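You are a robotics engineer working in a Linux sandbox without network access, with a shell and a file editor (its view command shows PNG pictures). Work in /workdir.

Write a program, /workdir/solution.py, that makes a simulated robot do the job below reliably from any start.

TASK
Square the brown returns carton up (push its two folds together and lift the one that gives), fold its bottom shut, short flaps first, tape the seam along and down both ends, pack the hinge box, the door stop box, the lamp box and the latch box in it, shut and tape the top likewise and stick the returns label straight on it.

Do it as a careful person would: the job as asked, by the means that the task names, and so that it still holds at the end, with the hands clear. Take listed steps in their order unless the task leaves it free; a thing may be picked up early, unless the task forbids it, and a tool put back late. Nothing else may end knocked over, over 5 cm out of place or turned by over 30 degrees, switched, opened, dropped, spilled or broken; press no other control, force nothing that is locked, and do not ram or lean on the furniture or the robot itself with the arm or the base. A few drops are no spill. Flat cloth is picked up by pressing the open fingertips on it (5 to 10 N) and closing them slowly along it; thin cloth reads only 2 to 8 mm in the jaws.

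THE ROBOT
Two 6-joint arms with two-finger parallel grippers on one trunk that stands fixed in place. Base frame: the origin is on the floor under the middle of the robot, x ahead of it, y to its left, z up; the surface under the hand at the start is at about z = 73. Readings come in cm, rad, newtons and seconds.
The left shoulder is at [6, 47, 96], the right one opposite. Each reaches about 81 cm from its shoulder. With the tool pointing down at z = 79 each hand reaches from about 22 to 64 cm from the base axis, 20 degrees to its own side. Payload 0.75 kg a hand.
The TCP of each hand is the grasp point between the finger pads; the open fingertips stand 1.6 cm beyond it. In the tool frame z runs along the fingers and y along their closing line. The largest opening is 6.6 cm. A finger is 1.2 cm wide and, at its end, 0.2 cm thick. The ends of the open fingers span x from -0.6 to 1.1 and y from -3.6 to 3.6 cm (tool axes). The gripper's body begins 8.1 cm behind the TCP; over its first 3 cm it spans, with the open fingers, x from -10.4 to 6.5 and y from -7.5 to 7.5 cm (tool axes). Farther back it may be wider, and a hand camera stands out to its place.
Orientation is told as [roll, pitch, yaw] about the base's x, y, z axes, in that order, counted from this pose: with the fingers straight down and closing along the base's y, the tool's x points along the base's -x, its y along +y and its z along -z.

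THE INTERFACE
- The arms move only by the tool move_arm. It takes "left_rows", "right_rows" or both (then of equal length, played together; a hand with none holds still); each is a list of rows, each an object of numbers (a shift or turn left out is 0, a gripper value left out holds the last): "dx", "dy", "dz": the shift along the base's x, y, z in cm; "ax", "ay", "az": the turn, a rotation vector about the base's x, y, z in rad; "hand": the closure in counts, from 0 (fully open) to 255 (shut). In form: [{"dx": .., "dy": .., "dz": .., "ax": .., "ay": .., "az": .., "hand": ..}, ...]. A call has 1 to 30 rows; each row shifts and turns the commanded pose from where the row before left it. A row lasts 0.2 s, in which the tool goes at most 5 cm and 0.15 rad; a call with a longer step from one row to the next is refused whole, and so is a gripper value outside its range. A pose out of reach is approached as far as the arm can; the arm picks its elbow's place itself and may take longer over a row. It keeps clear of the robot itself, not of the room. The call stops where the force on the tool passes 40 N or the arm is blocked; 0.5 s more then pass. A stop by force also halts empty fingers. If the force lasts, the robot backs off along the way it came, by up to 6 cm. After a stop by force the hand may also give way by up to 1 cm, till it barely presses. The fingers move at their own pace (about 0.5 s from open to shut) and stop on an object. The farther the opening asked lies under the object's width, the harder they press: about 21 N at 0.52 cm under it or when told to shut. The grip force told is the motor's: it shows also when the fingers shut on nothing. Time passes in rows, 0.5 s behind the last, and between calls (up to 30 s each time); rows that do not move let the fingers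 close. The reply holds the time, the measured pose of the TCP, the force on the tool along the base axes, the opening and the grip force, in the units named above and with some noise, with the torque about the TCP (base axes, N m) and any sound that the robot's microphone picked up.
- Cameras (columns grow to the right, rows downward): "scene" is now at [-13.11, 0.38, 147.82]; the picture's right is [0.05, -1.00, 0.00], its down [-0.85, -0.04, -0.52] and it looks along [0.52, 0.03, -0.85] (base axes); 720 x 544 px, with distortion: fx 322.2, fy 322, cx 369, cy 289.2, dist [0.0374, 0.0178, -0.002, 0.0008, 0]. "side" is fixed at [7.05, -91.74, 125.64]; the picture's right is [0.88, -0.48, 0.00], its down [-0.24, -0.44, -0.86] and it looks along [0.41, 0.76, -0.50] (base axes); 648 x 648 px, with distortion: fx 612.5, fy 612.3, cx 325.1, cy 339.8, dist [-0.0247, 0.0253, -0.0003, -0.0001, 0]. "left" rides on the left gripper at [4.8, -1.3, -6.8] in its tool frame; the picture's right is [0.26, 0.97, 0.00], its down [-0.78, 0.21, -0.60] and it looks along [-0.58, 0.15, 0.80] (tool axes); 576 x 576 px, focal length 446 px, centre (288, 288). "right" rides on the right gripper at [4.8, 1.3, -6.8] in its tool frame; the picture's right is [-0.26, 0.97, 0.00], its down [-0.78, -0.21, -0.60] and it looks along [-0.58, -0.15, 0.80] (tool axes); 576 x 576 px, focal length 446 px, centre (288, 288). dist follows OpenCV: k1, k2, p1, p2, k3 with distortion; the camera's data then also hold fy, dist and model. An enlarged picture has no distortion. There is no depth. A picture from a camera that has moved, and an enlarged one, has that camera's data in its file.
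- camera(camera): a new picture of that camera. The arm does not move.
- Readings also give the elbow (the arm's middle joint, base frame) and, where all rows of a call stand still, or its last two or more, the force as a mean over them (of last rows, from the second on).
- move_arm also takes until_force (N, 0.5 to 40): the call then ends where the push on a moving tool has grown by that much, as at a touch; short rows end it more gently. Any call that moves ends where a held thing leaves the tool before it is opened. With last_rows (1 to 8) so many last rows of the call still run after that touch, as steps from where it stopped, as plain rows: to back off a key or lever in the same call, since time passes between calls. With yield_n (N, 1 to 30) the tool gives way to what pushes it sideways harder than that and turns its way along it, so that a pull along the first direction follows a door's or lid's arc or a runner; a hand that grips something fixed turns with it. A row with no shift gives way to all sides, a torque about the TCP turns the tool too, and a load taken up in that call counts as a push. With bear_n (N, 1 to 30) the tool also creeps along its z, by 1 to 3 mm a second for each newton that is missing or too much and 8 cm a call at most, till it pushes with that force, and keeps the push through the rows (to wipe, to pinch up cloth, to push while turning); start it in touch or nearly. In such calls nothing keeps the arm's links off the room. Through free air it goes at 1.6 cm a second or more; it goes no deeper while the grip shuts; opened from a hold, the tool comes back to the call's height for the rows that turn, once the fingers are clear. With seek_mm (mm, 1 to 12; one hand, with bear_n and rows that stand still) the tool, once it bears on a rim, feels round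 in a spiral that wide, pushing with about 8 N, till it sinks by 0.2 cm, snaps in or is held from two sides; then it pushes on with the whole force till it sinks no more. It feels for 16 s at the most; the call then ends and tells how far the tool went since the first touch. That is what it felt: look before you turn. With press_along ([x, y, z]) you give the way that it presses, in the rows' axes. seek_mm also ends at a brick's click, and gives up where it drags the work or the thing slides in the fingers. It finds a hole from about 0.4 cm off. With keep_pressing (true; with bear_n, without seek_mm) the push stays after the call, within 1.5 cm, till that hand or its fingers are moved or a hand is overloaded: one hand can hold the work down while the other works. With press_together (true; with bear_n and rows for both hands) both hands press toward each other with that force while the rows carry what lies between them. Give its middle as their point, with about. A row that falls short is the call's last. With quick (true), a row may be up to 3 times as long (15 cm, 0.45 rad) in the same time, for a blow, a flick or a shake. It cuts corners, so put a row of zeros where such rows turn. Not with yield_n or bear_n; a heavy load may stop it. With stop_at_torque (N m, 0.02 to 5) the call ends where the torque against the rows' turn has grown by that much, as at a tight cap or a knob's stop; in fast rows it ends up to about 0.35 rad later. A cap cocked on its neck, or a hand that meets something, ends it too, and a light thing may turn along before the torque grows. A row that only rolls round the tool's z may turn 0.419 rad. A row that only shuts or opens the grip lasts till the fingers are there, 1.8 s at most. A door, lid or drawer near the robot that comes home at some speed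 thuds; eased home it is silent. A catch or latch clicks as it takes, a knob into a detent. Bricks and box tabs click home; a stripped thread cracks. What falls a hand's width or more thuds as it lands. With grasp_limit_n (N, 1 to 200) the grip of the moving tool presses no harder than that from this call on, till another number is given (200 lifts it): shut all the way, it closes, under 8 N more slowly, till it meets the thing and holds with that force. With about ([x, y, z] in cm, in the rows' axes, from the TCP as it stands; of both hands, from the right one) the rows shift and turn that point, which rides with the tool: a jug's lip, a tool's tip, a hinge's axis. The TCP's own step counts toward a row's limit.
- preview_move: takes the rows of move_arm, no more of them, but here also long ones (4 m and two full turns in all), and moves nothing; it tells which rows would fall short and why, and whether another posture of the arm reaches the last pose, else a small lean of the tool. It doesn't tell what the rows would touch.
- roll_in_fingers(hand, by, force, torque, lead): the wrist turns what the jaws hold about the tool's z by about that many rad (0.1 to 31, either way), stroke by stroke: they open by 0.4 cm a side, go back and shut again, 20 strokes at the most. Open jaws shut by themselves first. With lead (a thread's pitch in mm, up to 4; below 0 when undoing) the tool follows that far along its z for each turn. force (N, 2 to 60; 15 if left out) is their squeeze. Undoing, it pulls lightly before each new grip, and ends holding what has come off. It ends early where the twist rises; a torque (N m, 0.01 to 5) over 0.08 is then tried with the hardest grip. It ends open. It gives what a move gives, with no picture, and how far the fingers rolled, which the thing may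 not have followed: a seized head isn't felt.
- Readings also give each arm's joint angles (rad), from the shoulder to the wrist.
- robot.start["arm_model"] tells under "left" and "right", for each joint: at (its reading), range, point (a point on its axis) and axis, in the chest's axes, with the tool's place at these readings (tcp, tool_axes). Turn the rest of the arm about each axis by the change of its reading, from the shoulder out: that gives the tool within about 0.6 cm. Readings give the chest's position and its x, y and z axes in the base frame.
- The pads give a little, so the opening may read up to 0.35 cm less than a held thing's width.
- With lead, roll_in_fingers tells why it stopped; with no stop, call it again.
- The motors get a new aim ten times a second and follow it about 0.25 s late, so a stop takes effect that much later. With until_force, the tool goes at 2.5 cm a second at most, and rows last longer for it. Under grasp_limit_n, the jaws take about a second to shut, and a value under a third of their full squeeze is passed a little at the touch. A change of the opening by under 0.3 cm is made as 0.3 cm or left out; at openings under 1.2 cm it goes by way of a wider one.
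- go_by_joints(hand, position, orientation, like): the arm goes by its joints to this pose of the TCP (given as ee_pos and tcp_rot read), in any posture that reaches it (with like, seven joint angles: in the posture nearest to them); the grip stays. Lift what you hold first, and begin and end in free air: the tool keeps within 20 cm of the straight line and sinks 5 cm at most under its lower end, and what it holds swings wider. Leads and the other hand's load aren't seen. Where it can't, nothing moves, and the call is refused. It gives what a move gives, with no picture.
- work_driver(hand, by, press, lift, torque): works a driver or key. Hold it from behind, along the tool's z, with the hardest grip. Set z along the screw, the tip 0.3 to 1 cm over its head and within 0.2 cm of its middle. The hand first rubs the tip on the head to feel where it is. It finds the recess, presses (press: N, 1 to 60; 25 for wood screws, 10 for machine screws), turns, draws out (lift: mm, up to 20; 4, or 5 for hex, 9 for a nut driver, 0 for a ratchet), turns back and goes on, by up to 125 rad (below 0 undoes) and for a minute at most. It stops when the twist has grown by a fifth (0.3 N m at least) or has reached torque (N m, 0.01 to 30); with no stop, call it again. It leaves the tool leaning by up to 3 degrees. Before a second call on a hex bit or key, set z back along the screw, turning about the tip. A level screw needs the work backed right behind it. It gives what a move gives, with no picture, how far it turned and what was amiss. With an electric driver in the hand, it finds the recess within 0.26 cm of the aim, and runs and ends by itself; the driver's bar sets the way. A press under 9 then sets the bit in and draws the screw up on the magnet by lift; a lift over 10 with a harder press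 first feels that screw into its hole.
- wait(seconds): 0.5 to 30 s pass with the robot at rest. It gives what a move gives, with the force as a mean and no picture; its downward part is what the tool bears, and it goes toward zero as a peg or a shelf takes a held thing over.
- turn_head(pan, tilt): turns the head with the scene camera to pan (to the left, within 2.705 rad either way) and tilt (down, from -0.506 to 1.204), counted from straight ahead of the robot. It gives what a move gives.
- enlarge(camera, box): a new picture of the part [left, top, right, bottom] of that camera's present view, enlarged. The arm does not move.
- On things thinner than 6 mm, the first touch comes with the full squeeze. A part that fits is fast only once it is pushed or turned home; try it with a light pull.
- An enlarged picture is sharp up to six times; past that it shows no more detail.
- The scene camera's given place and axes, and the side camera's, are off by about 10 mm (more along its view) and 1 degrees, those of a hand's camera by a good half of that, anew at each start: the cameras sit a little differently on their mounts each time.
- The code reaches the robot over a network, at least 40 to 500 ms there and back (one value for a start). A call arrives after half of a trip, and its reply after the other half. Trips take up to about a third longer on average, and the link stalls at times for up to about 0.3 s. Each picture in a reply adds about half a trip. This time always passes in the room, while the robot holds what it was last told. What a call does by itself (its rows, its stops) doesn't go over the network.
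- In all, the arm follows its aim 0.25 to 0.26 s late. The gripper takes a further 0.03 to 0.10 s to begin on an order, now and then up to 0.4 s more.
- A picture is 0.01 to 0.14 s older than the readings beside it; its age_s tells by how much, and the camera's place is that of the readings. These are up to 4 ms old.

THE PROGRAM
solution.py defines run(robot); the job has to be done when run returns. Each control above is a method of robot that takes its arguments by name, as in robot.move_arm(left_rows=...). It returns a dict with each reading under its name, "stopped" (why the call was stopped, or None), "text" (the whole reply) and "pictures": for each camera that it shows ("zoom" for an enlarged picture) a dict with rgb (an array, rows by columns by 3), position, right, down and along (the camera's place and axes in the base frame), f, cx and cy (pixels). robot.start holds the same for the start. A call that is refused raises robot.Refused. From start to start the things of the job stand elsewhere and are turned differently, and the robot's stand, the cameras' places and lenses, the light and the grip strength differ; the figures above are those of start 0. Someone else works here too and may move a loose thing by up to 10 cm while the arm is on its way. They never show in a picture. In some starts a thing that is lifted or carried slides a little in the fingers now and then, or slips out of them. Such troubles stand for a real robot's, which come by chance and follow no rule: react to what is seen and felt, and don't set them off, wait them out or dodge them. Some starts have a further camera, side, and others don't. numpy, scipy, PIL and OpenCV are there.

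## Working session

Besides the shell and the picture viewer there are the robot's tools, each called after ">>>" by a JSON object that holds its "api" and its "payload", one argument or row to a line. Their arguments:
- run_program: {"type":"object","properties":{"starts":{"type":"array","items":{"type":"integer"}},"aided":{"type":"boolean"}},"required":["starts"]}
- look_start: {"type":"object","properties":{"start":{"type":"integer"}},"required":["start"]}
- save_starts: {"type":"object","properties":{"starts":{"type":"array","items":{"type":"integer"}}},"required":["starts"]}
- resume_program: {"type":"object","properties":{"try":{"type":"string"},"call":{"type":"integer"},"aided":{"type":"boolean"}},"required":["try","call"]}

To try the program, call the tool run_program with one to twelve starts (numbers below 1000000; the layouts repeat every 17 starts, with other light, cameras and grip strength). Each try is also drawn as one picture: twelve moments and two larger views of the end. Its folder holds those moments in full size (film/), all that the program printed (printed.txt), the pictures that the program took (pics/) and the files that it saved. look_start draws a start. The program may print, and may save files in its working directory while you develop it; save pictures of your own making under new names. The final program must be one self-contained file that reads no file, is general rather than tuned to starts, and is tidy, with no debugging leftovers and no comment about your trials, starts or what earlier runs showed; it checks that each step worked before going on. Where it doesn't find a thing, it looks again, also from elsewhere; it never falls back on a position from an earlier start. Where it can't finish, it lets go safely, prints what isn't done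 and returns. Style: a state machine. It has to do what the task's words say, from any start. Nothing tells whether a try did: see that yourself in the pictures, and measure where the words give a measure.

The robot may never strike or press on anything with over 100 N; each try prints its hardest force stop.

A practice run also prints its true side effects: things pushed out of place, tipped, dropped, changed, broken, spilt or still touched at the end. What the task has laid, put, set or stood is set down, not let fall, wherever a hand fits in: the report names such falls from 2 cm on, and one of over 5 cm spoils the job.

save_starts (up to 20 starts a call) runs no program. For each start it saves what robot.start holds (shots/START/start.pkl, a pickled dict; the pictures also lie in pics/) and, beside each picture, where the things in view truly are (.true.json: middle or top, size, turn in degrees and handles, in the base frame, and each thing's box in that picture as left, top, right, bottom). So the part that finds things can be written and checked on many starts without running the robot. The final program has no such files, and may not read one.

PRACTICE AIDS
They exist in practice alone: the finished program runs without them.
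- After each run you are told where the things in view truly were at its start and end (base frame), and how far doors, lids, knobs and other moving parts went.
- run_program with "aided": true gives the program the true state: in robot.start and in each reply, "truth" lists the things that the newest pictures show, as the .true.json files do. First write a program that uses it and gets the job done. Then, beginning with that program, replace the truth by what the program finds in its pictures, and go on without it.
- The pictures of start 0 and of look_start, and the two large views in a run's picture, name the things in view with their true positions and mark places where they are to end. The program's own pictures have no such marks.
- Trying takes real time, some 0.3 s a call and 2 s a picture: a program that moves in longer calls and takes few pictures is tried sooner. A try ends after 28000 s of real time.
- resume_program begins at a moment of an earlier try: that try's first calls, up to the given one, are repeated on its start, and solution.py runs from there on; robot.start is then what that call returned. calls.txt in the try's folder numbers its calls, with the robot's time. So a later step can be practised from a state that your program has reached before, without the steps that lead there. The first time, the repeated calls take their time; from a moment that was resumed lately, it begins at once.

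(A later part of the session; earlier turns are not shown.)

```bash
cd /workdir && cat src/e_job.py
```

```text
# ---------------------------------------------------------------- the job

FLAT = dict(roll=90, corner=2)
PINCH_X = 45.0
BOTTOM, TURNING, PACKING, TOP, LABELLING = range(5)


class Work:
    """What all steps share: the arms, the eyes, and what is known of the things."""

    def __init__(self, robot):
        self.arms = Arms(robot)
        self.eyes = Eyes(self.arms)
        self.mishaps = Trouble, robot.Refused, ValueError, IndexError, cv2.error
        self.carton = self.gun = self.gun_home = self.board = self.tray = self.label = None
        self.label_grasp = self.box_taken = None
        self.held = GUN_HELD.inverse()
        self.boxes, self.packed = {}, []
        self.stage, self.troubles = BOTTOM, 0
        self.squeeze, self.overbend, self.spread, self.lean, self.bearing = 20, 129, 15, 3.5, 0
        self.gun_in_place, self.taped, self.label_off = True, False, False

    @property
    def home(self):
        """Where the carton is worked on: clear of the tape gun, and out of the boxes' way or in both hands' reach."""
        y = max(-28 if self.stage == PACKING else -22, self.gun_home.at(ROLL)[1] + 20.5)
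        return Carton(38.5, y, -57 if self.stage == PACKING else min(-55 + 1.8 * (y + 22), -47))

    @property
    def at_open_end(self):
        """The state that works on the standing carton while its flaps are up."""
        return self.pack if self.stage == PACKING else self.fold_short_flaps

    def others(self, *without):
        """The blocks of everything on the bench but the carton."""
        blocks = [box for name, box in self.boxes.items() if name not in without]
        blocks += [standing(self.tray, TRAY)] + [self.board] * ("board" not in without)
        blocks += feeder_blocks(self.label)[:1 if "label" in without else 2]
        return blocks + ([] if self.gun is None or "gun" in without else gun_blocks(self.gun))

    def travel(self, hand, poses, *without, **how):
        self.arms.travel(hand, poses, self.others(*without) + self.carton.blocks(), **how)

    def park(self, *hands):
        for hand in hands or HANDS:
            if norm(self.arms.pose(hand).p - PARK[hand].p) > 3:
                self.travel(hand, PARK[hand])

    def look(self, **doubts):
        if self.taped or self.stage in (TURNING, LABELLING):
            doubts.update(flaps=0, corner=1)
        self.carton = self.eyes.carton(self.carton, **doubts)
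        return self.carton

    def find_gun(self):
        """The gun's home is where it was first seen, or where someone else has put it since."""
        self.gun = self.eyes.gun(self.gun, self.carton)
        if self.gun_home is None or self.gun_in_place and norm(self.gun.p - self.gun_home.p) > 3.5:
            self.gun_home = self.gun

    def find_box(self, name):
        self.boxes[name] = self.eyes.box(name, self.boxes.get(name), self.tray, self.carton, self.gun)
        return self.boxes[name]

    def is_skewed(self, below=85.5):
        return self.stage == BOTTOM and self.carton.corner < below

    def unmoved(self):
        """Makes sure that nobody has moved the carton while the arms were on their way."""
        before = self.carton
        if not self.look(place=5, yaw=10).lies_at(before, 1.0, 5):
            raise Trouble("the carton has been moved")

    def best(self, what, options, room, cost=lambda option: 0, enough=2.0):
        """The option that leaves the most room, up to enough, for the least cost."""
        worth, choice, gap = -np.inf, None, -np.inf
        for option in sorted(options, key=cost):
            if enough - cost(option) <= worth:
                break
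            left = room(option)
            if min(left, enough) - cost(option) > worth:
                worth, choice, gap = min(left, enough) - cost(option), option, left
        if gap < -0.8:
            raise Trouble(f"there is no room to {what}")
        return choice

    def shove(self, goal):
        """Pushes the standing carton toward a place, with the fingertips on one of its walls."""
        arms, now, others = self.arms, self.carton, self.others()

        def fingers(way, side, along, hand, skew, tilt):
            walls = [c.wall(side) for c in way]
            poses = [tip(w.at((along, 1.5, 0.6)), tool(azimuth(-w.R[:, 2]) + skew, tilt)) for w in walls]
            return [poses[0].shifted(3 * walls[0].R[:, 2])] + poses

        def room(option):
            poses, hand = fingers(*option), option[3]
            return min(arms.room(hand, poses, others, 0), arms.room(hand, poses[:1], now.blocks(), 0),
                       gap_between(outline(option[0][-1].blocks()), others))

        def cost(option):
            end = option[0][-1]
            return 0.5 * np.hypot(end.x - goal.x, end.y - goal.y) + 0.17 * abs(end.yaw - goal.yaw) + abs(option[4]) / 90

        pushes = [(now.pushed(side, along, distance), side, along) for side in range(4)
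                  for along in np.linspace(-0.4, 0.4, 9) * SPAN[side] for distance in (2, 4, 6, 8, 10, 12)]
        option = self.best("push the carton", [(*push, *how) for push in pushes for how in
                                               itertools.product(HANDS[::-1], (0, 40, -40), (35, 55))], room, cost, 1.5)
        poses, hand = fingers(*option), option[3]
        arms.grip(hand, 0)
        self.travel(hand, poses)
        self.unmoved()
        arms.glide(**{hand: poses[1:]}, step=1)
        arms.glide(**{hand: poses[-1].back(4)})
        self.carton = option[0][-1]
        self.park(hand)


class Opening(Work):
    """From the flat carton to a square tube that stands with its bottom flaps up."""

    def fold_poses(self, carton):
        """The left fingertips as a stop at the left fold, and the right ones beside the right fold."""
        middle = level(carton.pose.p, BENCH) - 2 * carton.m
        return (tip(middle - 21.4 * carton.e, tool(carton.yaw + 10, 28, 90)),
                tip(middle + 22.1 * carton.e + 0.2 * Z, tool(carton.yaw + 180, 9, 180)))

    def opening_room(self, carton):
        stop, pusher = self.fold_poses(carton)
        others = self.others("board")
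        return min(self.arms.room(LEFT, [stop.shifted(2 * carton.e), stop], others, 0),
                   self.arms.room(RIGHT, [pusher], others), gap_between(outline(carton.blocks()), others))

    def drag_poses(self, carton):
        """Fingertips on the flat carton: the left ones near its left corner, the right ones beyond its middle."""
        middle = level(carton.pose.p, BENCH + 1.0)
        return {LEFT: tip(middle - 16 * carton.e - 9 * carton.m, tool(carton.yaw + 25, 12)),
                RIGHT: tip(middle + 3 * carton.e, tool(carton.yaw + 120, 4))}

    def drag_flat(self):
        """Draws the flat carton to where both hands get at its folds; it takes two hands to turn it."""
        arms, now = self.arms, self.look(place=5, yaw=10)
        start, others = self.drag_poses(now), self.others()

        def room(place):
            left = [start[LEFT], self.drag_poses(place)[LEFT]]
            return min(self.opening_room(place), np.inf if place.yaw == now.yaw else arms.room(LEFT, left, others, 0))

        places = [now.but(x=x, y=y, yaw=yaw) for x in np.arange(PINCH_X, 35, -2) for y in np.arange(-36, -2, 1.5)
                  for yaw in (now.yaw, -90)[:1 + (abs(now.yaw + 90) > 4)]]
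        goal = self.best("open the carton", places, room,
                         lambda c: 0.07 * (PINCH_X - c.x) + 0.02 * abs(c.yaw + 90) + 0.02 * abs(c.y - now.y), 1.8)
        if room(now) > min(room(goal), 1.6) - 0.5 or now.lies_at(goal, 0.7, 3):
            return self.open_up
        end = self.drag_poses(goal)
        if goal.yaw == now.yaw:
            del start[LEFT]
        for hand in start:
            arms.grip(hand, 0)
            self.travel(hand, [start[hand].shifted(5 * Z), start[hand], end[hand]])
        self.unmoved()
        arms.reach(**{hand: pose.shifted(0.8 * Z) for hand, pose in start.items()})
        height = {hand: arms.press(hand, pose, -8 * Z).p[2] for hand, pose in start.items()}
        arms.glide(**{h: Push(Pose(level(end[h].p, height[h]), end[h].R), -9 * Z)
                      for h in start}, step=1, twist=0.04)
        arms.glide(**{hand: arms.pose(hand).shifted(6 * Z) for hand in start})
        self.carton = goal
        self.park()
        return self.drag_flat

    def open_up(self):
        """Pushes the two folds together and lifts the right one, which gives."""
        arms, carton = self.arms, self.carton
        stop, pusher = self.fold_poses(carton)
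        e = carton.e
        arms.grip(LEFT, 0)
        arms.grip(RIGHT, JAW)
        self.travel(LEFT, [stop.shifted(9 * Z), stop, stop.shifted(2 * e)])
        self.travel(RIGHT, [pusher.shifted(9 * Z), pusher, pusher.shifted(-13 * e + 16 * Z)])
        self.unmoved()
        arms.reach(left=stop.shifted(0.8 * Z), right=pusher.shifted(0.8 * Z))
        stop = arms.press(LEFT, stop, -4 * Z)
        pusher = arms.press(RIGHT, pusher, -4 * Z).shifted(0.3 * Z)
        arms.glide(right=pusher.shifted(0.5 * Z))
        arms.reach(right=pusher, tolerance=0.1)
        arms.glide(left=Push(stop, -5 * Z + 4 * e), right=pusher.shifted(-2 * e), step=0.5)
        squeeze, self.squeeze = -self.squeeze * e, min(self.squeeze + 3, 26)
        pusher = arms.press(RIGHT, pusher.shifted(-2 * e), squeeze, within=4)
        swing = [pusher.shifted(WIDE * ((cos(a) - 1) * e + sin(a) * Z)) for a in range(80)]
        arms.glide(right=[Push(swing[a], squeeze) for a in (3, 6, 10, 14)], step=0.3)
        arms.glide(right=[Push(swing[a], squeeze * max(0, 1 - (a - 14) / 24)) for a in range(20, 45, 6)], step=1)
        if arms.error(RIGHT) @ e > -2:
            arms.glide(right=swing[50:75:6], step=1)
            arms.glide(right=[swing[a].shifted((74 - a) / 22 * e) for a in range(66, 10, -8)], step=1.5)
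        else:
            arms.glide(right=[Push(swing[a], -5 * e) for a in (26, 14, 2)] + [swing[2].shifted(2 * e)], step=1)
        arms.glide(left=stop.shifted(-0.5 * e + 10 * Z), right=swing[18].shifted(3 * e + 9 * Z))
        self.carton = carton.but(corner=15)
        self.park()
        if self.look(place=2, yaw=5, corner=12).corner < 10:
            raise Trouble("the carton has not opened")
        return self.push_out

    def raised_edge(self, carton):
        """The point on the free edge of the far flap that lies abreast of the carton's middle."""
        flap = carton.flap(FAR)
        return flap.at((flap.local(carton.pose.p)[0], FLAP / 2, 0))

    def push_out(self):
        """Pushes the half-open carton away from the platform, so that the hand fits in between."""
        now = self.carton
        goal = now.but(x=PINCH_X + 0.5, y=now.y + (PINCH_X - now.x) * now.m[1])
        if now.x > PINCH_X - 1.1:
            return self.stand_up
        start, end = (tip(self.raised_edge(c) + 1.5 * c.e - 1.1 * c.m - 1.5 * Z, tool(c.yaw + 90, 0))
                      for c in (now, goal))
        start = start.shifted(-1.2 * now.m)
        self.arms.grip(RIGHT, JAW)
        self.travel(RIGHT, [start.shifted(6 * Z), start, end])
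        self.arms.reach(right=[start, end], step=1, twist=0.04)
        self.arms.glide(right=[end.shifted(-now.m), end.shifted(-now.m + 7 * Z)])
        self.carton = goal
        self.park(RIGHT)
        self.look(place=3, yaw=8, corner=5)
        return self.push_out

    def flap_pinch(self, carton, along, tilt, side=FAR):
        """The right hand holding a long flap of the standing carton from above."""
        return Pose(carton.flap(side).at((along, 2.9, 0)), tool(carton.yaw + 90, tilt, -90))

    def stand_up_way(self, stood, skew):
        """The right hand's way under the far flap, up with the carton and down to where it stands."""
        carton = self.carton
        edge, m = self.raised_edge(carton), carton.m
        R, skewed = tool(carton.yaw + 90, 40, -90), turn(Y, skew)
        under = [tip(edge + ahead * m + up * Z, R @ skewed, -np.sign(R[2, 1])) for ahead, up in
                 ((-1.2, 6), (-1.2, -1.1), (1.8, -3.3), (2.5, 1.6))]
        hanging = Pose(level(carton.pose.p, 103) - 1.3 * m, tool(carton.yaw + 90, 5, -90) @ skewed)
        rise = [(under[-1].toward(hanging, f), sin(75 * f) / sin(75)) for f in np.linspace(0.2, 1, 5)]
        rise = [Pose(level(pose.p, under[-1].p[2] + share * (103 - under[-1].p[2])), pose.R) for pose, share in rise]
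        down = self.flap_pinch(stood, carton.wall(FAR).local(edge)[0], -10)
        return under, rise, [Pose(down.p, down.R @ skewed)]

    def stand_up(self):
        """Pinches the far flap, lifts the carton by it and stands it on its top flaps."""
        arms, stood = self.arms, self.home.but(corner=26, far=-12)
        skew = self.best("take the far flap", (0, 15, 28),
                         lambda s: 6 * arms.leeway(RIGHT, sum(self.stand_up_way(stood, s), [])), lambda s: s / 80)
        under, rise, (down,) = self.stand_up_way(stood, skew)
        arms.grip(RIGHT, JAW)
        self.travel(RIGHT, under + rise + [down])
        self.unmoved()
        arms.glide(right=under[1:3], step=1.5)
        arms.glide(right=under[3], step=1)
        if not 0.05 < arms.grip(RIGHT, 0) < 1.5:
            raise Trouble("the far flap is not in the fingers")
        arms.glide(right=rise, step=1.5, twist=0.06)
        arms.glide(right=[down.shifted(3.5 * Z), down], step=1, twist=0.05)
        self.carton = stood
        if abs(self.look(place=3, yaw=10, corner=12, roll=12).roll) > 30:
            raise Trouble("the carton does not stand")
        arms.grip(RIGHT, 2.5)
        arms.reach(right=self.flap_pinch(self.look(place=2, yaw=5, corner=6, roll=8, flaps=10), 2, -3), step=1)
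        return self.pinch_far_flap

    def wall_push(self, carton, how, gap=0.0):
        """The shut left fingers on the left wall."""
        wall, (skew, tilt, roll) = carton.wall(LEFT_END), how
        R = tool(carton.yaw + (carton.corner - 100) / 2 + skew, tilt, roll)
        return Push(tip(wall.at((-3, 2.8, 0.5 + gap)), R), -3 * wall.R[:, 2] * (gap <= 0))

    def take_far_flap(self):
        arms, carton = self.arms, self.carton
        pinch = self.flap_pinch(carton, 2, 3)
        way = [raised(RIGHT, pinch, 5), pinch, self.flap_pinch(carton.at_place_of(self.home), 2, 0)]
        if not arms.postures_for(RIGHT, way, False):
            self.shove(carton.at_place_of(self.home))
            return self.at_open_end
        arms.grip(RIGHT, 4)
        self.travel(RIGHT, way)
        self.unmoved()
        arms.reach(right=pinch)
        return self.pinch_far_flap

    def pinch_far_flap(self):
        if self.arms.grip(RIGHT, 0) < 0.05:
            raise Trouble("the far flap is not in the fingers")
        return self.square_up

    def push_left_wall(self, along):
        """Pushes the left wall past square, further each time, while the right hand holds the far flap."""
        arms, now, others = self.arms, self.carton, self.others()
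        way = [now.but(corner=a) for a in np.linspace(now.corner, self.overbend, 9)]
        after = now.but(corner=np.clip(self.overbend - 45, now.corner, 90))
< truncated lines 297-521 >
...self.hold_long_flaps
        above, down = (self.left_finger(-9.5, -3.3, z) for z in (8, 0.6))
        arms.grip(LEFT, JAW)
        self.travel(LEFT, [above, down])
        self.unmoved()
        arms.reach(left=above.toward(down, 0.35))
        arms.glide(left=Push(down, -15 * Z), step=0.8)
        arms.settle(LEFT, tolerance=0.6, free=Z)
        self.carton = carton.but(near=88, far=88)
        return self.check_long_flaps


GUN_GRASP = Pose(np.array([4.8, 0, -0.4]), tool(0, 35, 180))
GUN_HELD = Pose(np.array([4.7, 0, -0.4]), tool(0, 48, 180))
GUN_LAID = Pose(np.array([4.7, 0, -0.2]), tool(0, 42, 180))
ONE_TIP, TWO_TIPS = 14, 23  # newtons that fingertips may press with, without digging into the card
ROLLER_PUSH = 5
TAPE_END, TAPE_DROP = LONG / 2 + CARD + ROLLER_RADIUS, 5.8
TAPE_TOP = CARD / 2 + ROLLER_RADIUS
TAPE_WAY = ((TAPE_END + 4, -2, 70), (TAPE_END, -TAPE_DROP, 70), (TAPE_END, 2, 70), (3, 2, 76), (-12, 2, 100),
            (-13, 2, 150), (-TAPE_END, -TAPE_DROP, 150))
TAPE_AWAY = ((-TAPE_END - 1.5, -TAPE_DROP, 150), (-TAPE_END - 1.5, 3, 146), (-8, 10, 110), (4, 12, 85))


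class Taping(Work):
    """Tapes the seam with the gun in the right hand, from the right end to the left one."""

    def gun_way(self, gun, hold, pivot):
        """The hand's way to a lying gun and up with it, and its leeway.

        Where the wrist would get straight or reach its end, the gun's head rises, or it turns about the pivot.
        """
        def way(skew, pitch, height):
            lying = gun.turned(Z, skew, gun.at(pivot))
            low = lying @ hold
            return [low.back(6), low] + [low.turned(lying.R[:, 1], -share * pitch, low.p).shifted(up * Z)
                                         for share, up in ((0.1, 2.5), (0.6, 7), (1, height))]

        def cost(option):
            return abs(option[0]) / 12 + option[1] / 60 + (20 - option[2]) / 25

        def leeway(option):
            return self.arms.leeway(RIGHT, way(*option), True)

        options = itertools.product((0, 5, -5, 10, -10), (0, 12, 24), (20, 15, 11))
        option = max(options, key=lambda option: 10 * min(leeway(option), 0.3) - cost(option))
        return way(*option), leeway(option)

    def fetch_gun(self):
        arms = self.arms
        self.find_gun()
        way, leeway = self.gun_way(self.gun, GUN_GRASP, GUN_GRASP.p)
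        if self.gun.R[2, 2] < 0 or leeway < 0.05 or arms.room(RIGHT, way[:2], self.carton.blocks()) < 0:
            return self.rescue_gun
        grasp = way[1]
        arms.grip(RIGHT, JAW)
        self.travel(RIGHT, way, bent=True)
        if norm(self.eyes.gun(self.gun, self.carton).p - self.gun.p) > 1:
            raise Trouble("the tape gun has been moved")
        arms.reach(right=grasp.back(3))
        arms.reach(right=grasp)
        if not 1.2 < arms.grip(RIGHT, 0) < 2.6:
            raise Trouble("the tape gun's handle is not in the fingers")
        self.gun_in_place = False
        self.hold_gun(GUN_HELD.inverse())
        arms.glide(right=way[2:-1], step=0.6, twist=0.04)
        arms.glide(right=way[-1], step=1.5, twist=0.06)
        return self.return_gun if self.taped else self.tape_right_end

    def dragging_way(self, goal, tilt, roll):
        """The hand's way as it draws a lying gun to a goal by its handle."""
        hold = Pose(GUN_GRASP.p, tool(0, tilt, roll))
        return [self.gun.toward(goal, share) @ hold for share in np.linspace(0, 1, 5)]

    def turning_way(self, goal, tilt, roll):
        """The hand's way as it lifts a gun by its handle's end till it hangs, and lays it down on its other side."""
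        def at(gun, angle, az, tilt):
            return Pose(level(gun.at((24 - 27 * cos(angle)) * X), BENCH + 2.3 + 29 * sin(angle)), tool(az, tilt, roll))

        az = azimuth(self.gun.R[:, 0])
        turned = wrap(azimuth(goal.R[:, 0]) - az - 180)
        up = [at(self.gun, angle, az, tilt + (40 - tilt) * angle / 70) for angle in (0, 25, 50, 70)]
        over = [at(self.gun, 70, az + share * turned, -15) for share in np.linspace(0, 1, 4)]
        down = [at(goal, angle, az + turned, -15) for angle in (70, 50, 25, 0)]
        return up + over + down

    def rescue_gun(self):
        """Brings a fallen gun to where it can be taken, with its roll upward."""
        arms, home, over = self.arms, self.gun_home, self.gun.R[2, 2] < 0
        way_to, blocks = self.turning_way if over else self.dragging_way, self.others("gun") + self.carton.blocks()
        goals = [home.turned(Z, yaw, home.at(GUN_MIDDLE)).shifted(np.array([x, y, 0]))
                 for x in (-2, -5) for y in (0, -4, 4) for yaw in (0, 20, -20, 40, 60)]
        goals = [goal for goal in goals if gap_between(outline(gun_blocks(goal)), blocks) > 1.5
                 and self.arms.leeway(RIGHT, [(goal @ GUN_GRASP).back(6), goal @ GUN_GRASP], True) > 0.1]

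        def poses(option):
            way = way_to(*option)
            return [way[0].shifted(7 * Z)] + way + [way[-1].shifted(7 * Z)]

        way = poses(self.best("bring the tape gun back", list(itertools.product(goals, (10, -15, 30), (0, 180))),
                              lambda option: arms.room(RIGHT, poses(option), blocks, 5),
                              lambda option: norm(option[0].p - home.p) / 10 + abs(option[1] - 10) / 50, 1.5))
        arms.grip(RIGHT, JAW)
        self.travel(RIGHT, way)
        arms.reach(right=way[1], step=1)
        if not 1.2 < arms.grip(RIGHT, 0) < 2.6:
            raise Trouble("the tape gun's handle is not in the fingers")
        self.gun_in_place = False
        arms.glide(right=way[2:-1], step=1.2, twist=0.07)
        arms.grip(RIGHT, JAW)
        arms.glide(right=way[-1])
        self.gun = home
        self.park(RIGHT)
        return self.check_tape if self.taped and self.gun_is_back() else self.fetch_gun

    def hold_gun(self, held):
        self.gun, self.held = None, held
        self.arms.carry(RIGHT, np.c_[held.at(GUN_BALLS[:, :3]), GUN_BALLS[:, 3]], held.at(GUN_MIDDLE), GUN_WEIGHT)

    def check_gun(self, droop=2.5):
        """Sees how the gun sits in the fingers."""
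        if self.arms.opening(RIGHT) < 1.0:
            raise Trouble("the tape gun has slipped out")
        hand = self.arms.pose(RIGHT)
        self.hold_gun(hand.inverse() @ self.eyes.held_gun(hand @ self.held, droop))

    def can_tape(self):
        """Whether the gun reaches both ends of the carton, however it droops, and the left hand the flaps."""
        guns = [self.roller(*stop).pose @ self.held for stop in TAPE_WAY + TAPE_AWAY]
        ways = [(RIGHT, [gun @ GUN_HELD.turned(Y, droop, GUN_HELD.p) for gun in guns]) for droop in (-3.5, 5)]
        return (self.carton.lies_at(self.home, 4.5, 14) and reaches(LEFT, self.steadying(-10, 7, 40, 75, 0)) and
                all(self.arms.leeway(*way) > 0.1 for way in ways + [(LEFT, [self.left_finger(-9.5, -3.3, 0.6)])]))

    def roller(self, s, z, lean, along=0.0, down=0.0):
        """The roller over a point of the seam, pushing; lean is the gun's slope, 90 with its head straight down."""
        lid = self.carton.lid
        head = -cos(lean) * lid.R[:, 0] - sin(lean) * Z
        gun = placing(ROLLER, lid.at((s, 0, z)), np.stack([head, np.cross(-lid.R[:, 1], head), -lid.R[:, 1]], 1))
        return Push(gun @ self.held.inverse(), along * lid.R[:, 0] - down * Z, gun.at(ROLLER))

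    def draw_tape(self, first, again, trouble):
        """Takes the roller along a way, and back and forth deeper each time till tape is heard being drawn.

        The ways are made for a depth, which takes up the play of the gun in the fingers; the left hand bears
        harder each time, so that the carton stays. Gives the depth that served.
        """
        arms = self.arms
        for depth in np.arange(0, 3.1, 0.6):
            if depth > 1:
                self.check_gun(5)
            pose, force, _ = arms.goal[LEFT]
            arms.heard()
            arms.glide(Push(pose, max(force[2] - 3, -self.bearing) * Z) if depth else None,
                       (again if depth else first)(depth), step=0.6)
            if "rip" in arms.heard():
                return depth
        raise Trouble(f"the tape has not caught on the {trouble}")

    def roll_along(self, *stops):
        """Presses the roller on the seam at the first stop and rolls through the others, steering back at each."""
        arms, (s, lean) = self.arms, stops[0]
        push = self.roller(s, TAPE_TOP, lean, 0, ROLLER_PUSH)
        top = TAPE_TOP + arms.press(RIGHT, *push).p[2] - push.pose.p[2]
        for leg in zip(stops, stops[1:]):
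            def way(depth):
                return [self.roller(s, top - depth / 3, lean, -1, ROLLER_PUSH) for s, lean in leg]

            arms.steer(RIGHT, self.carton.m)
            top -= self.draw_tape(lambda depth: way(depth)[1:], way, "top") / 3
            self.check_gun()
        return top

    def rub_wall(self, end, lean, depth, heights):
        """Rubs tape on an end wall through the heights, from the last of which it goes back; gives the depth."""
        def way(more):
            return [self.roller(end * (TAPE_END - depth - more), z, lean, -ROLLER_PUSH * end) for z in heights]

        return depth + self.draw_tape(way, way, "wall")

    def brace(self):
        """Slides the left fingers toward the carton's middle while the roller holds it, so that it can't tip."""
        arms, lid = self.arms, self.carton.lid
        pose, force, _ = arms.goal[LEFT]
        ahead = (-4.3 - lid.local(pose.at(1.6 * Z))[0]) * lid.R[:, 0]
        share = next((share for share in (1, 0.7, 0.4) if reaches(LEFT, pose.shifted(share * ahead))), 0)
        self.bearing = TWO_TIPS
        arms.glide([Push(pose, force), Push(pose.shifted(share * ahead), force)],
                   self.roller(TAPE_END, -3.5, 70, -3), step=0.6)

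    def tape_right_end(self):
        """Starts the tape low on the right wall and draws it up, over the edge and along the first part of the seam."""
        arms = self.arms
        self.travel(RIGHT, [self.roller(*stop).pose for stop in TAPE_WAY], gently=True)
        before = self.look(place=1, yaw=3, corner=1, flaps=2)
        for gap, droop in ((3, 8), (1.5, 2.5)):
            self.check_gun(droop)
            arms.reach(right=self.roller(TAPE_END + gap, -3.5, 70))
        self.brace()
        depth = self.rub_wall(1, 70, 0.5, (-3.5, -TAPE_DROP))
        depth = self.rub_wall(1, 70, depth + 0.2, (-TAPE_DROP, -3, 0))
        over = [self.roller(TAPE_END - min(depth, 1.5), TAPE_TOP + 1.2, 70), self.roller(11, TAPE_TOP + 1.2, 72)]
        arms.glide(right=over, step=0.6)
        if not self.look(place=2, yaw=4, corner=1, flaps=2).lies_at(before, 4, 10):
            raise Trouble("the tape gun has pushed the carton away")
        self.check_gun()
        arms.reach(right=self.roller(10.8, TAPE_TOP + 1.2, 72), step=0.8)
        self.roll_along((10.8, 72), (7, 74), (3, 76))
        self.look(place=2, yaw=4, corner=1, flaps=2)
        return self.tape_left_end

    def steadying(self, s, t, skew, tilt, roll):
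        return tip(self.carton.lid.at((s, t, 0.3)), tool(self.carton.yaw - skew, tilt, roll))

    def steady(self, other):
        """Moves the left fingertips onto the far flap, clear of the other arm, and presses the carton down."""
        arms, carton = self.arms, self.carton
        spots = itertools.product((-6, -8, -10), (5.8, 7), (50, 35, 65), (55, 65, 45, 75), (-90, 0, 90))
        blocks = self.others()

        def room(how):
            pose = self.steadying(*how)
            return min(arms.room(LEFT, [pose.shifted(4 * Z), pose], blocks, 0, other),
                       arms.room(LEFT, [pose.shifted(Z)], carton.blocks(), 0) + 1)

        how = self.best("steady the carton", [how for how in spots if reaches(LEFT, self.steadying(*how))], room,
                        lambda how: (how[1] - 5.8) / 4 + abs(how[3] - 55) / 60 + abs(how[4]) / 300, 1.4)
        spot = self.steadying(*how)
        arms.rise(LEFT, 5)
        arms.grip(LEFT, 0)
        self.travel(LEFT, [spot.shifted(4 * Z), spot])
        arms.reach(left=spot.shifted(Z))
        self.bearing = ONE_TIP if how[4] else TWO_TIPS
        arms.press(LEFT, spot, -0.75 * self.bearing * Z)

    def tape_left_end(self):
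        """Draws the tape along the rest of the seam, round the left edge and down the left wall."""
        arms = self.arms
        self.steady(arms.swept(RIGHT, [self.roller(*stop).pose for stop in TAPE_WAY[4:] + TAPE_AWAY]))
        self.look(place=2, yaw=4, corner=1, flaps=2)
        self.check_gun()
        top = self.roll_along((3, 76), (-2, 84), (-7, 92), (-11.8, 100))
        arms.glide(right=[self.roller(-12, top + 1, 105), self.roller(-12.5, top + 1.2, 150)], twist=0.07)
        self.check_gun()
        arms.reach(right=[self.roller(-TAPE_END - 1, z, 150) for z in (top, -0.8)], step=1)
        depth = self.rub_wall(-1, 150, 0.3, (-0.5, -2.5))
        self.rub_wall(-1, 150, depth + 0.3, (-1.5, -TAPE_DROP))
        self.carton, self.taped = self.carton.but(near=89, far=89), True
        arms.glide(right=[self.roller(*stop) for stop in TAPE_AWAY], step=1.5)
        arms.glide(left=arms.goal[LEFT].pose, step=0.5)
        arms.rise(LEFT, 6)
        self.park(LEFT)
        return self.return_gun

    def put_gun_back(self):
        arms = self.arms
        way = self.gun_way(self.gun_home, GUN_LAID, GUN_MIDDLE)[0]
        lying = way[1] @ GUN_LAID.inverse()
        self.travel(RIGHT, way[::-1], gently=True, bent=True)
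        self.check_gun(6)
        off = level(lying.at(ROLL) - (way[1] @ self.held).at(ROLL))
        away, laid, *above = (pose.shifted(off) for pose in way)
        arms.reach(right=above[1], step=1.5)
        arms.glide(right=[above[0], Push(laid, -GUN_WEIGHT * Z)], step=0.5)
        arms.carry(RIGHT)
        arms.grip(RIGHT, JAW)
        self.gun, self.held = lying, GUN_HELD.inverse()
        arms.glide(right=away)
        self.park(RIGHT)

    def gun_is_back(self):
        self.find_gun()
        off = self.gun_home.inverse() @ self.gun
        self.gun_in_place = norm(off.at(GUN_MIDDLE) - GUN_MIDDLE) < 3.5 and norm(log(off.R)) < np.radians(18)
        return self.gun_in_place

    def return_gun(self):
        self.put_gun_back()
        return self.check_tape if self.gun_is_back() else self.fetch_gun

    def check_tape(self):
        """Looks along the seam and at the left wall from the head, and at the right wall with the right hand."""
        arms, carton = self.arms, self.look(place=3, yaw=8)
        viewpoint = tip(carton.lid.at((LONG / 2 + 9, 0, 4)), tool(carton.yaw + 180, 25))
        self.travel(RIGHT, viewpoint)
        right_end = self.eyes.taped_end(carton)
        self.park(RIGHT)
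        self.taped = False
        if not (right_end and self.eyes.taped_seam(carton)):
            raise Trouble("the tape has a gap")
        self.stage += 1
        return self.peel_label if self.stage == LABELLING else self.lay_on_side
```

```bash
cd /workdir && cat src/b_arms.py
```

```text
# ---------------------------------------------------------------- the arms

class Refusal(Trouble):
    """The robot has refused a call, and nothing has moved."""


class Push(NamedTuple):
    """A pose at which the hand also pushes with a force, at the TCP or at another point."""
    pose: Pose
    force: np.ndarray = np.zeros(3)
    point: np.ndarray = None


class Arms:
    """Moves the soft arms, making up for their sag and friction, and keeps their readings."""

    def __init__(self, robot):
        self.robot, self.reply = robot, robot.start
        self.rng = np.random.default_rng(0)
        self.offset, self.shift, self.aim, self.goal, self.bias = {}, {}, {}, {}, {}
        for hand in HANDS:
            self.correct(hand, np.zeros(6), np.zeros(3))
        self.drift = {h: np.zeros(6) for h in HANDS}
        self.load = {h: np.zeros((0, 4)) for h in HANDS}
        self.weight = {h: (np.zeros(3), 0.0) for h in HANDS}
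        self.sounds = ""

    def correct(self, hand, offset, shift):
        """Notes how far an arm's joints and its shoulder are from where the readings put them."""
        self.offset[hand], self.shift[hand], SHOULDER[hand] = offset, shift, SHOULDER_AS_TOLD[hand] + shift
        self.take_stock(hand)

    def as_read(self, hand, readings):
        """The pose that the robot tells, or has to be told, for these readings of the joints."""
        return forward(hand, readings).shifted(-self.shift[hand])

    def read_pose(self, hand):
        R = Rotation.from_euler("xyz", self.reply[hand + "_tcp_rot"]).as_matrix() @ DOWN
        return Pose(np.array(self.reply[hand + "_ee_pos"], float), R)

    def posture(self, hand):
        return np.delete(np.array(self.reply[hand + "_joint angles"], float), 2) + self.offset[hand]

    def pose(self, hand):
        """Where a hand truly is."""
        q = self.posture(hand)
        return self.read_pose(hand) @ self.as_read(hand, q - self.offset[hand]).inverse() @ forward(hand, q)

    def opening(self, hand):
        return self.reply[hand + "_gripper_width"]

    def force(self, hand):
        return np.array(self.reply[hand + "_force"], float)

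    def carry(self, hand, balls=(), middle=np.zeros(3), weight=0.0):
        """Notes the balls round what a hand holds, and its weight."""
        self.load[hand], self.weight[hand] = np.reshape(balls, (-1, 4)), (middle, weight)

    def carried(self, hand, opening=None):
        return np.vstack([hand_balls(hand, self.opening(hand) if opening is None else opening), self.load[hand]])

    def balls(self, hand):
        return arm_balls(hand, self.posture(hand), self.carried(hand))

    def swept(self, hand, poses):
        """The balls that an arm passes through on its way from where it is through the poses."""
        way = follow(hand, self.posture(hand), poses)
        if way is None:
            raise Trouble(f"the {hand} arm can't follow its way")
        centres, radii = arm_balls(hand, way[::4], self.carried(hand))
        return centres.reshape(-1, 3), np.tile(radii, len(centres))

    def room(self, hand, poses, blocks, opening=JAW, other=None):
        """How well a hand can go through the poses: its least gap, or less where a joint comes near its end."""
        space = Space(hand, self.carried(hand, opening), FURNITURE + list(blocks), other)
        ways = [follow(hand, q, poses[1:]) for q in inverse(hand, poses[0])]
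        return max((min(space.room(way), 12 * joint_room(way).min()) for way in ways if way is not None), default=-99)

    def leeway(self, hand, poses, bent=False):
        """How far the joints stay from their ends, and the wrist from being straight, on the way through the poses.

        With bent, only the posture counts in which the wrist is bent forward.
        """
        ways = [follow(hand, q, poses[1:]) for q in inverse(hand, poses[0]) if q[4] > 0 or not bent]
        return max((min(joint_room(way).min(), abs(way[:, 4]).min()) for way in ways if way is not None), default=-1)

    def call(self, name, **arguments):
        try:
            self.reply = getattr(self.robot, name)(**arguments)
        except self.robot.Refused as refusal:
            raise Refusal(f"{name} was refused: {refusal}")
        self.sounds += " ".join(line for line in self.reply["text"].splitlines() if line.startswith("heard"))
        return self.reply["stopped"] or ("out of reach" if "out of reach" in self.reply["text"] else None)

    def heard(self):
        """The sounds since this was last asked."""
        sounds, self.sounds = self.sounds, ""
        return sounds

    def take_stock(self, hand):
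        """Starts afresh from where the hand stands, after a move that the robot ended or steered."""
        self.aim[hand], self.goal[hand] = self.read_pose(hand), Push(self.pose(hand))
        self.bias[hand] = np.zeros(3)

    def commanded(self, hand, q, drift, push):
        """The posture to command so that the arm stands at q, having moved that way, and pushes."""
        weight = weight_torques(hand, q)
        middle, load = self.weight[hand]
        torques = (joint_torques(hand, q, push.pose.p if push.point is None else push.point, push.force)
                   + joint_torques(hand, q, push.pose.at(middle), load * Z))
        return q - self.offset[hand] - SAG * weight + drift * (FRICTION + LOAD_FRICTION * abs(weight)) + torques / STIFFNESS

    def commands(self, hand, pushes):
        q = nearest_posture(hand, self.goal[hand].pose, self.posture(hand))
        q, drift, out = self.posture(hand) if q is None else q, self.drift[hand], []
        for push in pushes:
            last, q = q, nearest_posture(hand, push.pose, q)
            if q is None or joint_room(q) < -0.03 and abs(q[4]) > 0.35:
                raise Trouble(f"the {hand} arm can't reach {push.pose.p.round()}")
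            drift = np.clip(drift + (q - last) / 0.003, -1, 1)
            command = self.commanded(hand, q, drift, push)
            command[2] = max(command[2], 0.3)
            out.append(self.as_read(hand, command).shifted(self.bias[hand]))
        return out, drift

    def move(self, left=None, right=None, step=2.0, twist=0.09, grip=None, rest=0, **options):
        """Moves the hands in step along straight ways through poses or pushes; tells why it ended early."""
        ways = {h: [w] if isinstance(w, tuple) else list(w) for h, w in zip(HANDS, (left, right)) if w is not None}
        count = max(map(len, ways.values()))
        last, fine = {h: self.goal[h] for h in ways}, {h: [] for h in ways}
        for i in range(count):
            goals = {h: w[min(i, len(w) - 1)] for h, w in ways.items()}
            goals = {h: g if isinstance(g, Push) else Push(g) for h, g in goals.items()}
            n = max(max(steps_needed(last[h].pose, g.pose, step, twist), int(norm(g.force - last[h].force) / 4))
                    for h, g in goals.items())
            for h, g in goals.items():
                for share in np.arange(1, n + 1) / n:
                    pose = last[h].pose.toward(g.pose, share)
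                    point = None if g.point is None else pose.at(g.pose.local(g.point))
                    fine[h].append(Push(pose, last[h].force + share * (g.force - last[h].force), point))
            last = goals
        planned = {h: self.commands(h, fine[h] + fine[h][-1:] * rest) for h in ways}
        for h in ways:
            self.goal[h], self.drift[h] = last[h], planned[h][1]
        return self.send({h: planned[h][0] for h in ways}, grip or {}, options)

    def send(self, aims, grip, options):
        rows = {h: [] for h in aims}
        for i in range(len(next(iter(aims.values())))):
            n = max(steps_needed(self.aim[h], aims[h][i], 4.5, 0.14) for h in aims)
            for h in aims:
                old, self.aim[h] = self.aim[h], aims[h][i]
                values = np.r_[self.aim[h].p - old.p, log(self.aim[h].R @ old.R.T)] / n
                rows[h] += [row(values, grip.get(h))] * n
        for i in range(0, len(rows[h]), 30):
            stop = self.call("move_arm", **{h + "_rows": r[i:i + 30] for h, r in rows.items()}, **options)
            if stop or "bear_n" in options:
                for h in aims:
                    self.take_stock(h)
            if stop:
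                return stop
        return None

    def glide(self, left=None, right=None, **options):
        """Like move, for ways on which nothing should stop the hands."""
        stop = self.move(left, right, **options)
        if stop:
            raise Trouble(f"a move ended early: {stop}")

    def error(self, hand):
        """How far the TCP, or the point that pushes, still has to go."""
        pose, _, point = self.goal[hand]
        local = np.zeros(3) if point is None else pose.local(point)
        return pose.at(local) - self.pose(hand).at(local)

    def steer(self, hand, across):
        """Makes up, from the next move on, for what the hand is off in one direction."""
        self.bias[hand] = self.bias[hand] + 0.7 * np.clip(self.error(hand) @ across, -0.8, 0.8) * across

    def settle(self, *hands, tolerance=0.25, tries=2, limit=2.0, free=None):
        """Corrects what is left between the hands and their goals, except along the free direction."""
        for _ in range(tries):
            off = {h: self.error(h) if free is None else self.error(h) - free * (self.error(h) @ free) for h in hands}
            off = {h: e for h, e in off.items() if norm(e) > tolerance}
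            if not off:
                break
            for h, e in off.items():
                bias = self.bias[h] + e
                self.bias[h] = bias * min(1, limit / norm(bias))
            self.glide(**{h: self.goal[h] for h in off})

    def reach(self, left=None, right=None, tolerance=0.25, **options):
        self.glide(left, right, **options)
        self.settle(*(h for h, way in zip(HANDS, (left, right)) if way is not None), tolerance=tolerance)

    def press(self, hand, pose, force, point=None, within=2.0):
        """Pushes on from a pose till the hand bears with the force; gives the pose at which it does."""
        way, gone = unit(force), 0.0
        for _ in range(8):
            shift = gone * way
            self.glide(**{hand: Push(pose.shifted(shift), force, None if point is None else point + shift)}, step=0.5)
            ahead = -self.error(hand) @ way
            gone += ahead
            if abs(ahead) < 0.12:
                return pose.shifted(gone * way)
            if gone > within:
                break
        raise Trouble(f"the {hand} hand finds nothing to press on")

    def track(self, hand, pushes, tolerance=0.5, tries=2, limit=2.5):
        """Goes through pushes one by one, and pushes harder or less where the hand stays off them."""
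        for push in pushes:
            self.glide(**{hand: push}, step=1.5)
            self.settle(hand, tolerance=tolerance, tries=tries, limit=limit)

    def rise(self, hand, by):
        self.glide(**{hand: raised(hand, self.pose(hand), by, self.posture(hand))})

    def grip(self, hand, opening, limit=200):
        """Sets the jaws to an opening, or shuts them with a force up to the limit; gives the opening reached."""
        self.call("move_arm", **{hand + "_rows": [{"hand": closure(opening)}]}, grasp_limit_n=limit)
        return self.opening(hand)

    def wait(self, seconds=0.5):
        self.call("wait", seconds=seconds)

    def postures_for(self, hand, poses, gently):
        """The postures at the first pose from which the rest can be followed, the best one first."""
        rated, now = [], self.posture(hand)
        for q in inverse(hand, poses[0]):
            way = follow(hand, q, poses[1:])
            if way is not None and joint_room(way).min() > 0:
                jump = abs(np.diff(way, axis=0)).max(initial=0)
                effort = abs(q - now).sum() + 3 * (q[4] * now[4] < 0) * gently
                cost = 0.3 * max(jump - 0.3, 0) + (0.06 if gently else 0.02) * effort
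                rated.append((min(joint_room(way).min(), 0.4) - cost, q))
        return [q for _, q in sorted(rated, key=lambda r: -r[0])]

    def travel(self, hand, poses, blocks, gently=False, bent=False):
        """Takes a hand round the blocks to the first pose, in a posture that suits the later ones."""
        poses = [poses] if isinstance(poses, Pose) else poses
        goals = sorted(self.postures_for(hand, poses, gently), key=lambda q: bent and q[4] < 0)
        if not goals:
            raise Trouble(f"the {hand} arm has no posture for {poses[0].p.round()}")
        self.go_to(hand, goals, blocks, gently)

    def go_to(self, hand, goals, blocks, gently=False):
        space = Space(hand, self.carried(hand), FURNITURE + list(blocks), self.balls(LEFT if hand == RIGHT else RIGHT))
        self.bias[hand] = np.zeros(3)
        for goal, margin in itertools.product(goals, (2.5, 1.2, 4)):
            path = space.path(self.posture(hand), goal, self.rng, margin)
            try:
                if path is not None:
                    return self.pass_through(hand, path, gently)
            except Refusal:
                continue
        raise Trouble(f"the {hand} arm has no free way to {forward(hand, goal).p.round()}")

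    def pass_through(self, hand, path, gently):
        for start, end in zip([self.posture(hand)] + path, path):
            way = np.linspace(start, end, int(abs(end - start).max() / 0.1) + 2)
            if gently and abs(way[:, 4]).min() > 0.2:
                self.glide(**{hand: [forward(hand, q) for q in way[1:]]}, step=4, twist=0.12)
                continue
            stops = np.linspace(start, end, int(abs(end - start).max() / (0.6 if gently else 1.3)) + 2)[1:-1]
            for q in [*stops[abs(stops[:, 4]) > 0.25], end]:
                self.swing(hand, q)

    def swing(self, hand, q):
        drift, goal = np.clip((q - self.posture(hand)) / 0.02, -1, 1), Push(forward(hand, q))
        command = np.clip(self.commanded(hand, q, drift, goal), LOWEST, HIGHEST)
        aim = self.as_read(hand, command)
        stop = self.call("go_by_joints", hand=hand, position=aim.p.tolist(), like=np.insert(command, 2, 0).tolist(),
                         orientation=Rotation.from_matrix(aim.R @ DOWN).as_euler("xyz").tolist())
        self.aim[hand], self.goal[hand], self.drift[hand] = aim, goal, drift
        if stop:
            self.take_stock(hand)
            raise Trouble(f"the {hand} arm was stopped on its way: {stop}")

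    def middle(self):
        return (self.pose(LEFT).p + self.pose(RIGHT).p) / 2

    def carry_between(self, frames, force):
        """Both hands press toward each other while the point between them moves as the frames do."""
        frames, rest = frames[:31], frames[30:]
        about, rows = (self.read_pose(LEFT).p + self.read_pose(RIGHT).p) / 2, {}
        for hand in HANDS:
            held, postures = frames[0].inverse() @ self.pose(hand), [self.posture(hand)]
            for frame in frames[1:]:
                postures.append(nearest_posture(hand, frame @ held, postures[-1]))
                if postures[-1] is None:
                    raise Trouble(f"the {hand} arm can't follow the carry")
            read = [self.as_read(hand, q - self.offset[hand]) for q in postures]
            point = read[0].local(about)
            rows[hand] = [row(np.r_[b.at(point) - a.at(point), log(b.R @ a.R.T)]) for a, b in zip(read, read[1:])]
        stop = self.call("move_arm", left_rows=rows[LEFT], right_rows=rows[RIGHT], bear_n=force, press_together=True,
                         about=(about - self.read_pose(RIGHT).p).tolist())
        for hand in HANDS:
            self.take_stock(hand)
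        if stop:
            raise Trouble(f"the carry ended early: {stop}")
        if len(rest) > 1:
            self.carry_between(rest, force)


def closure(opening):
    return int(np.clip(255 * (1 - opening / JAW), 0, 255))


def row(values, opening=None):
    out = dict(zip(("dx", "dy", "dz", "ax", "ay", "az"), map(float, values)))
    return out if opening is None else {**out, "hand": closure(opening)}
```

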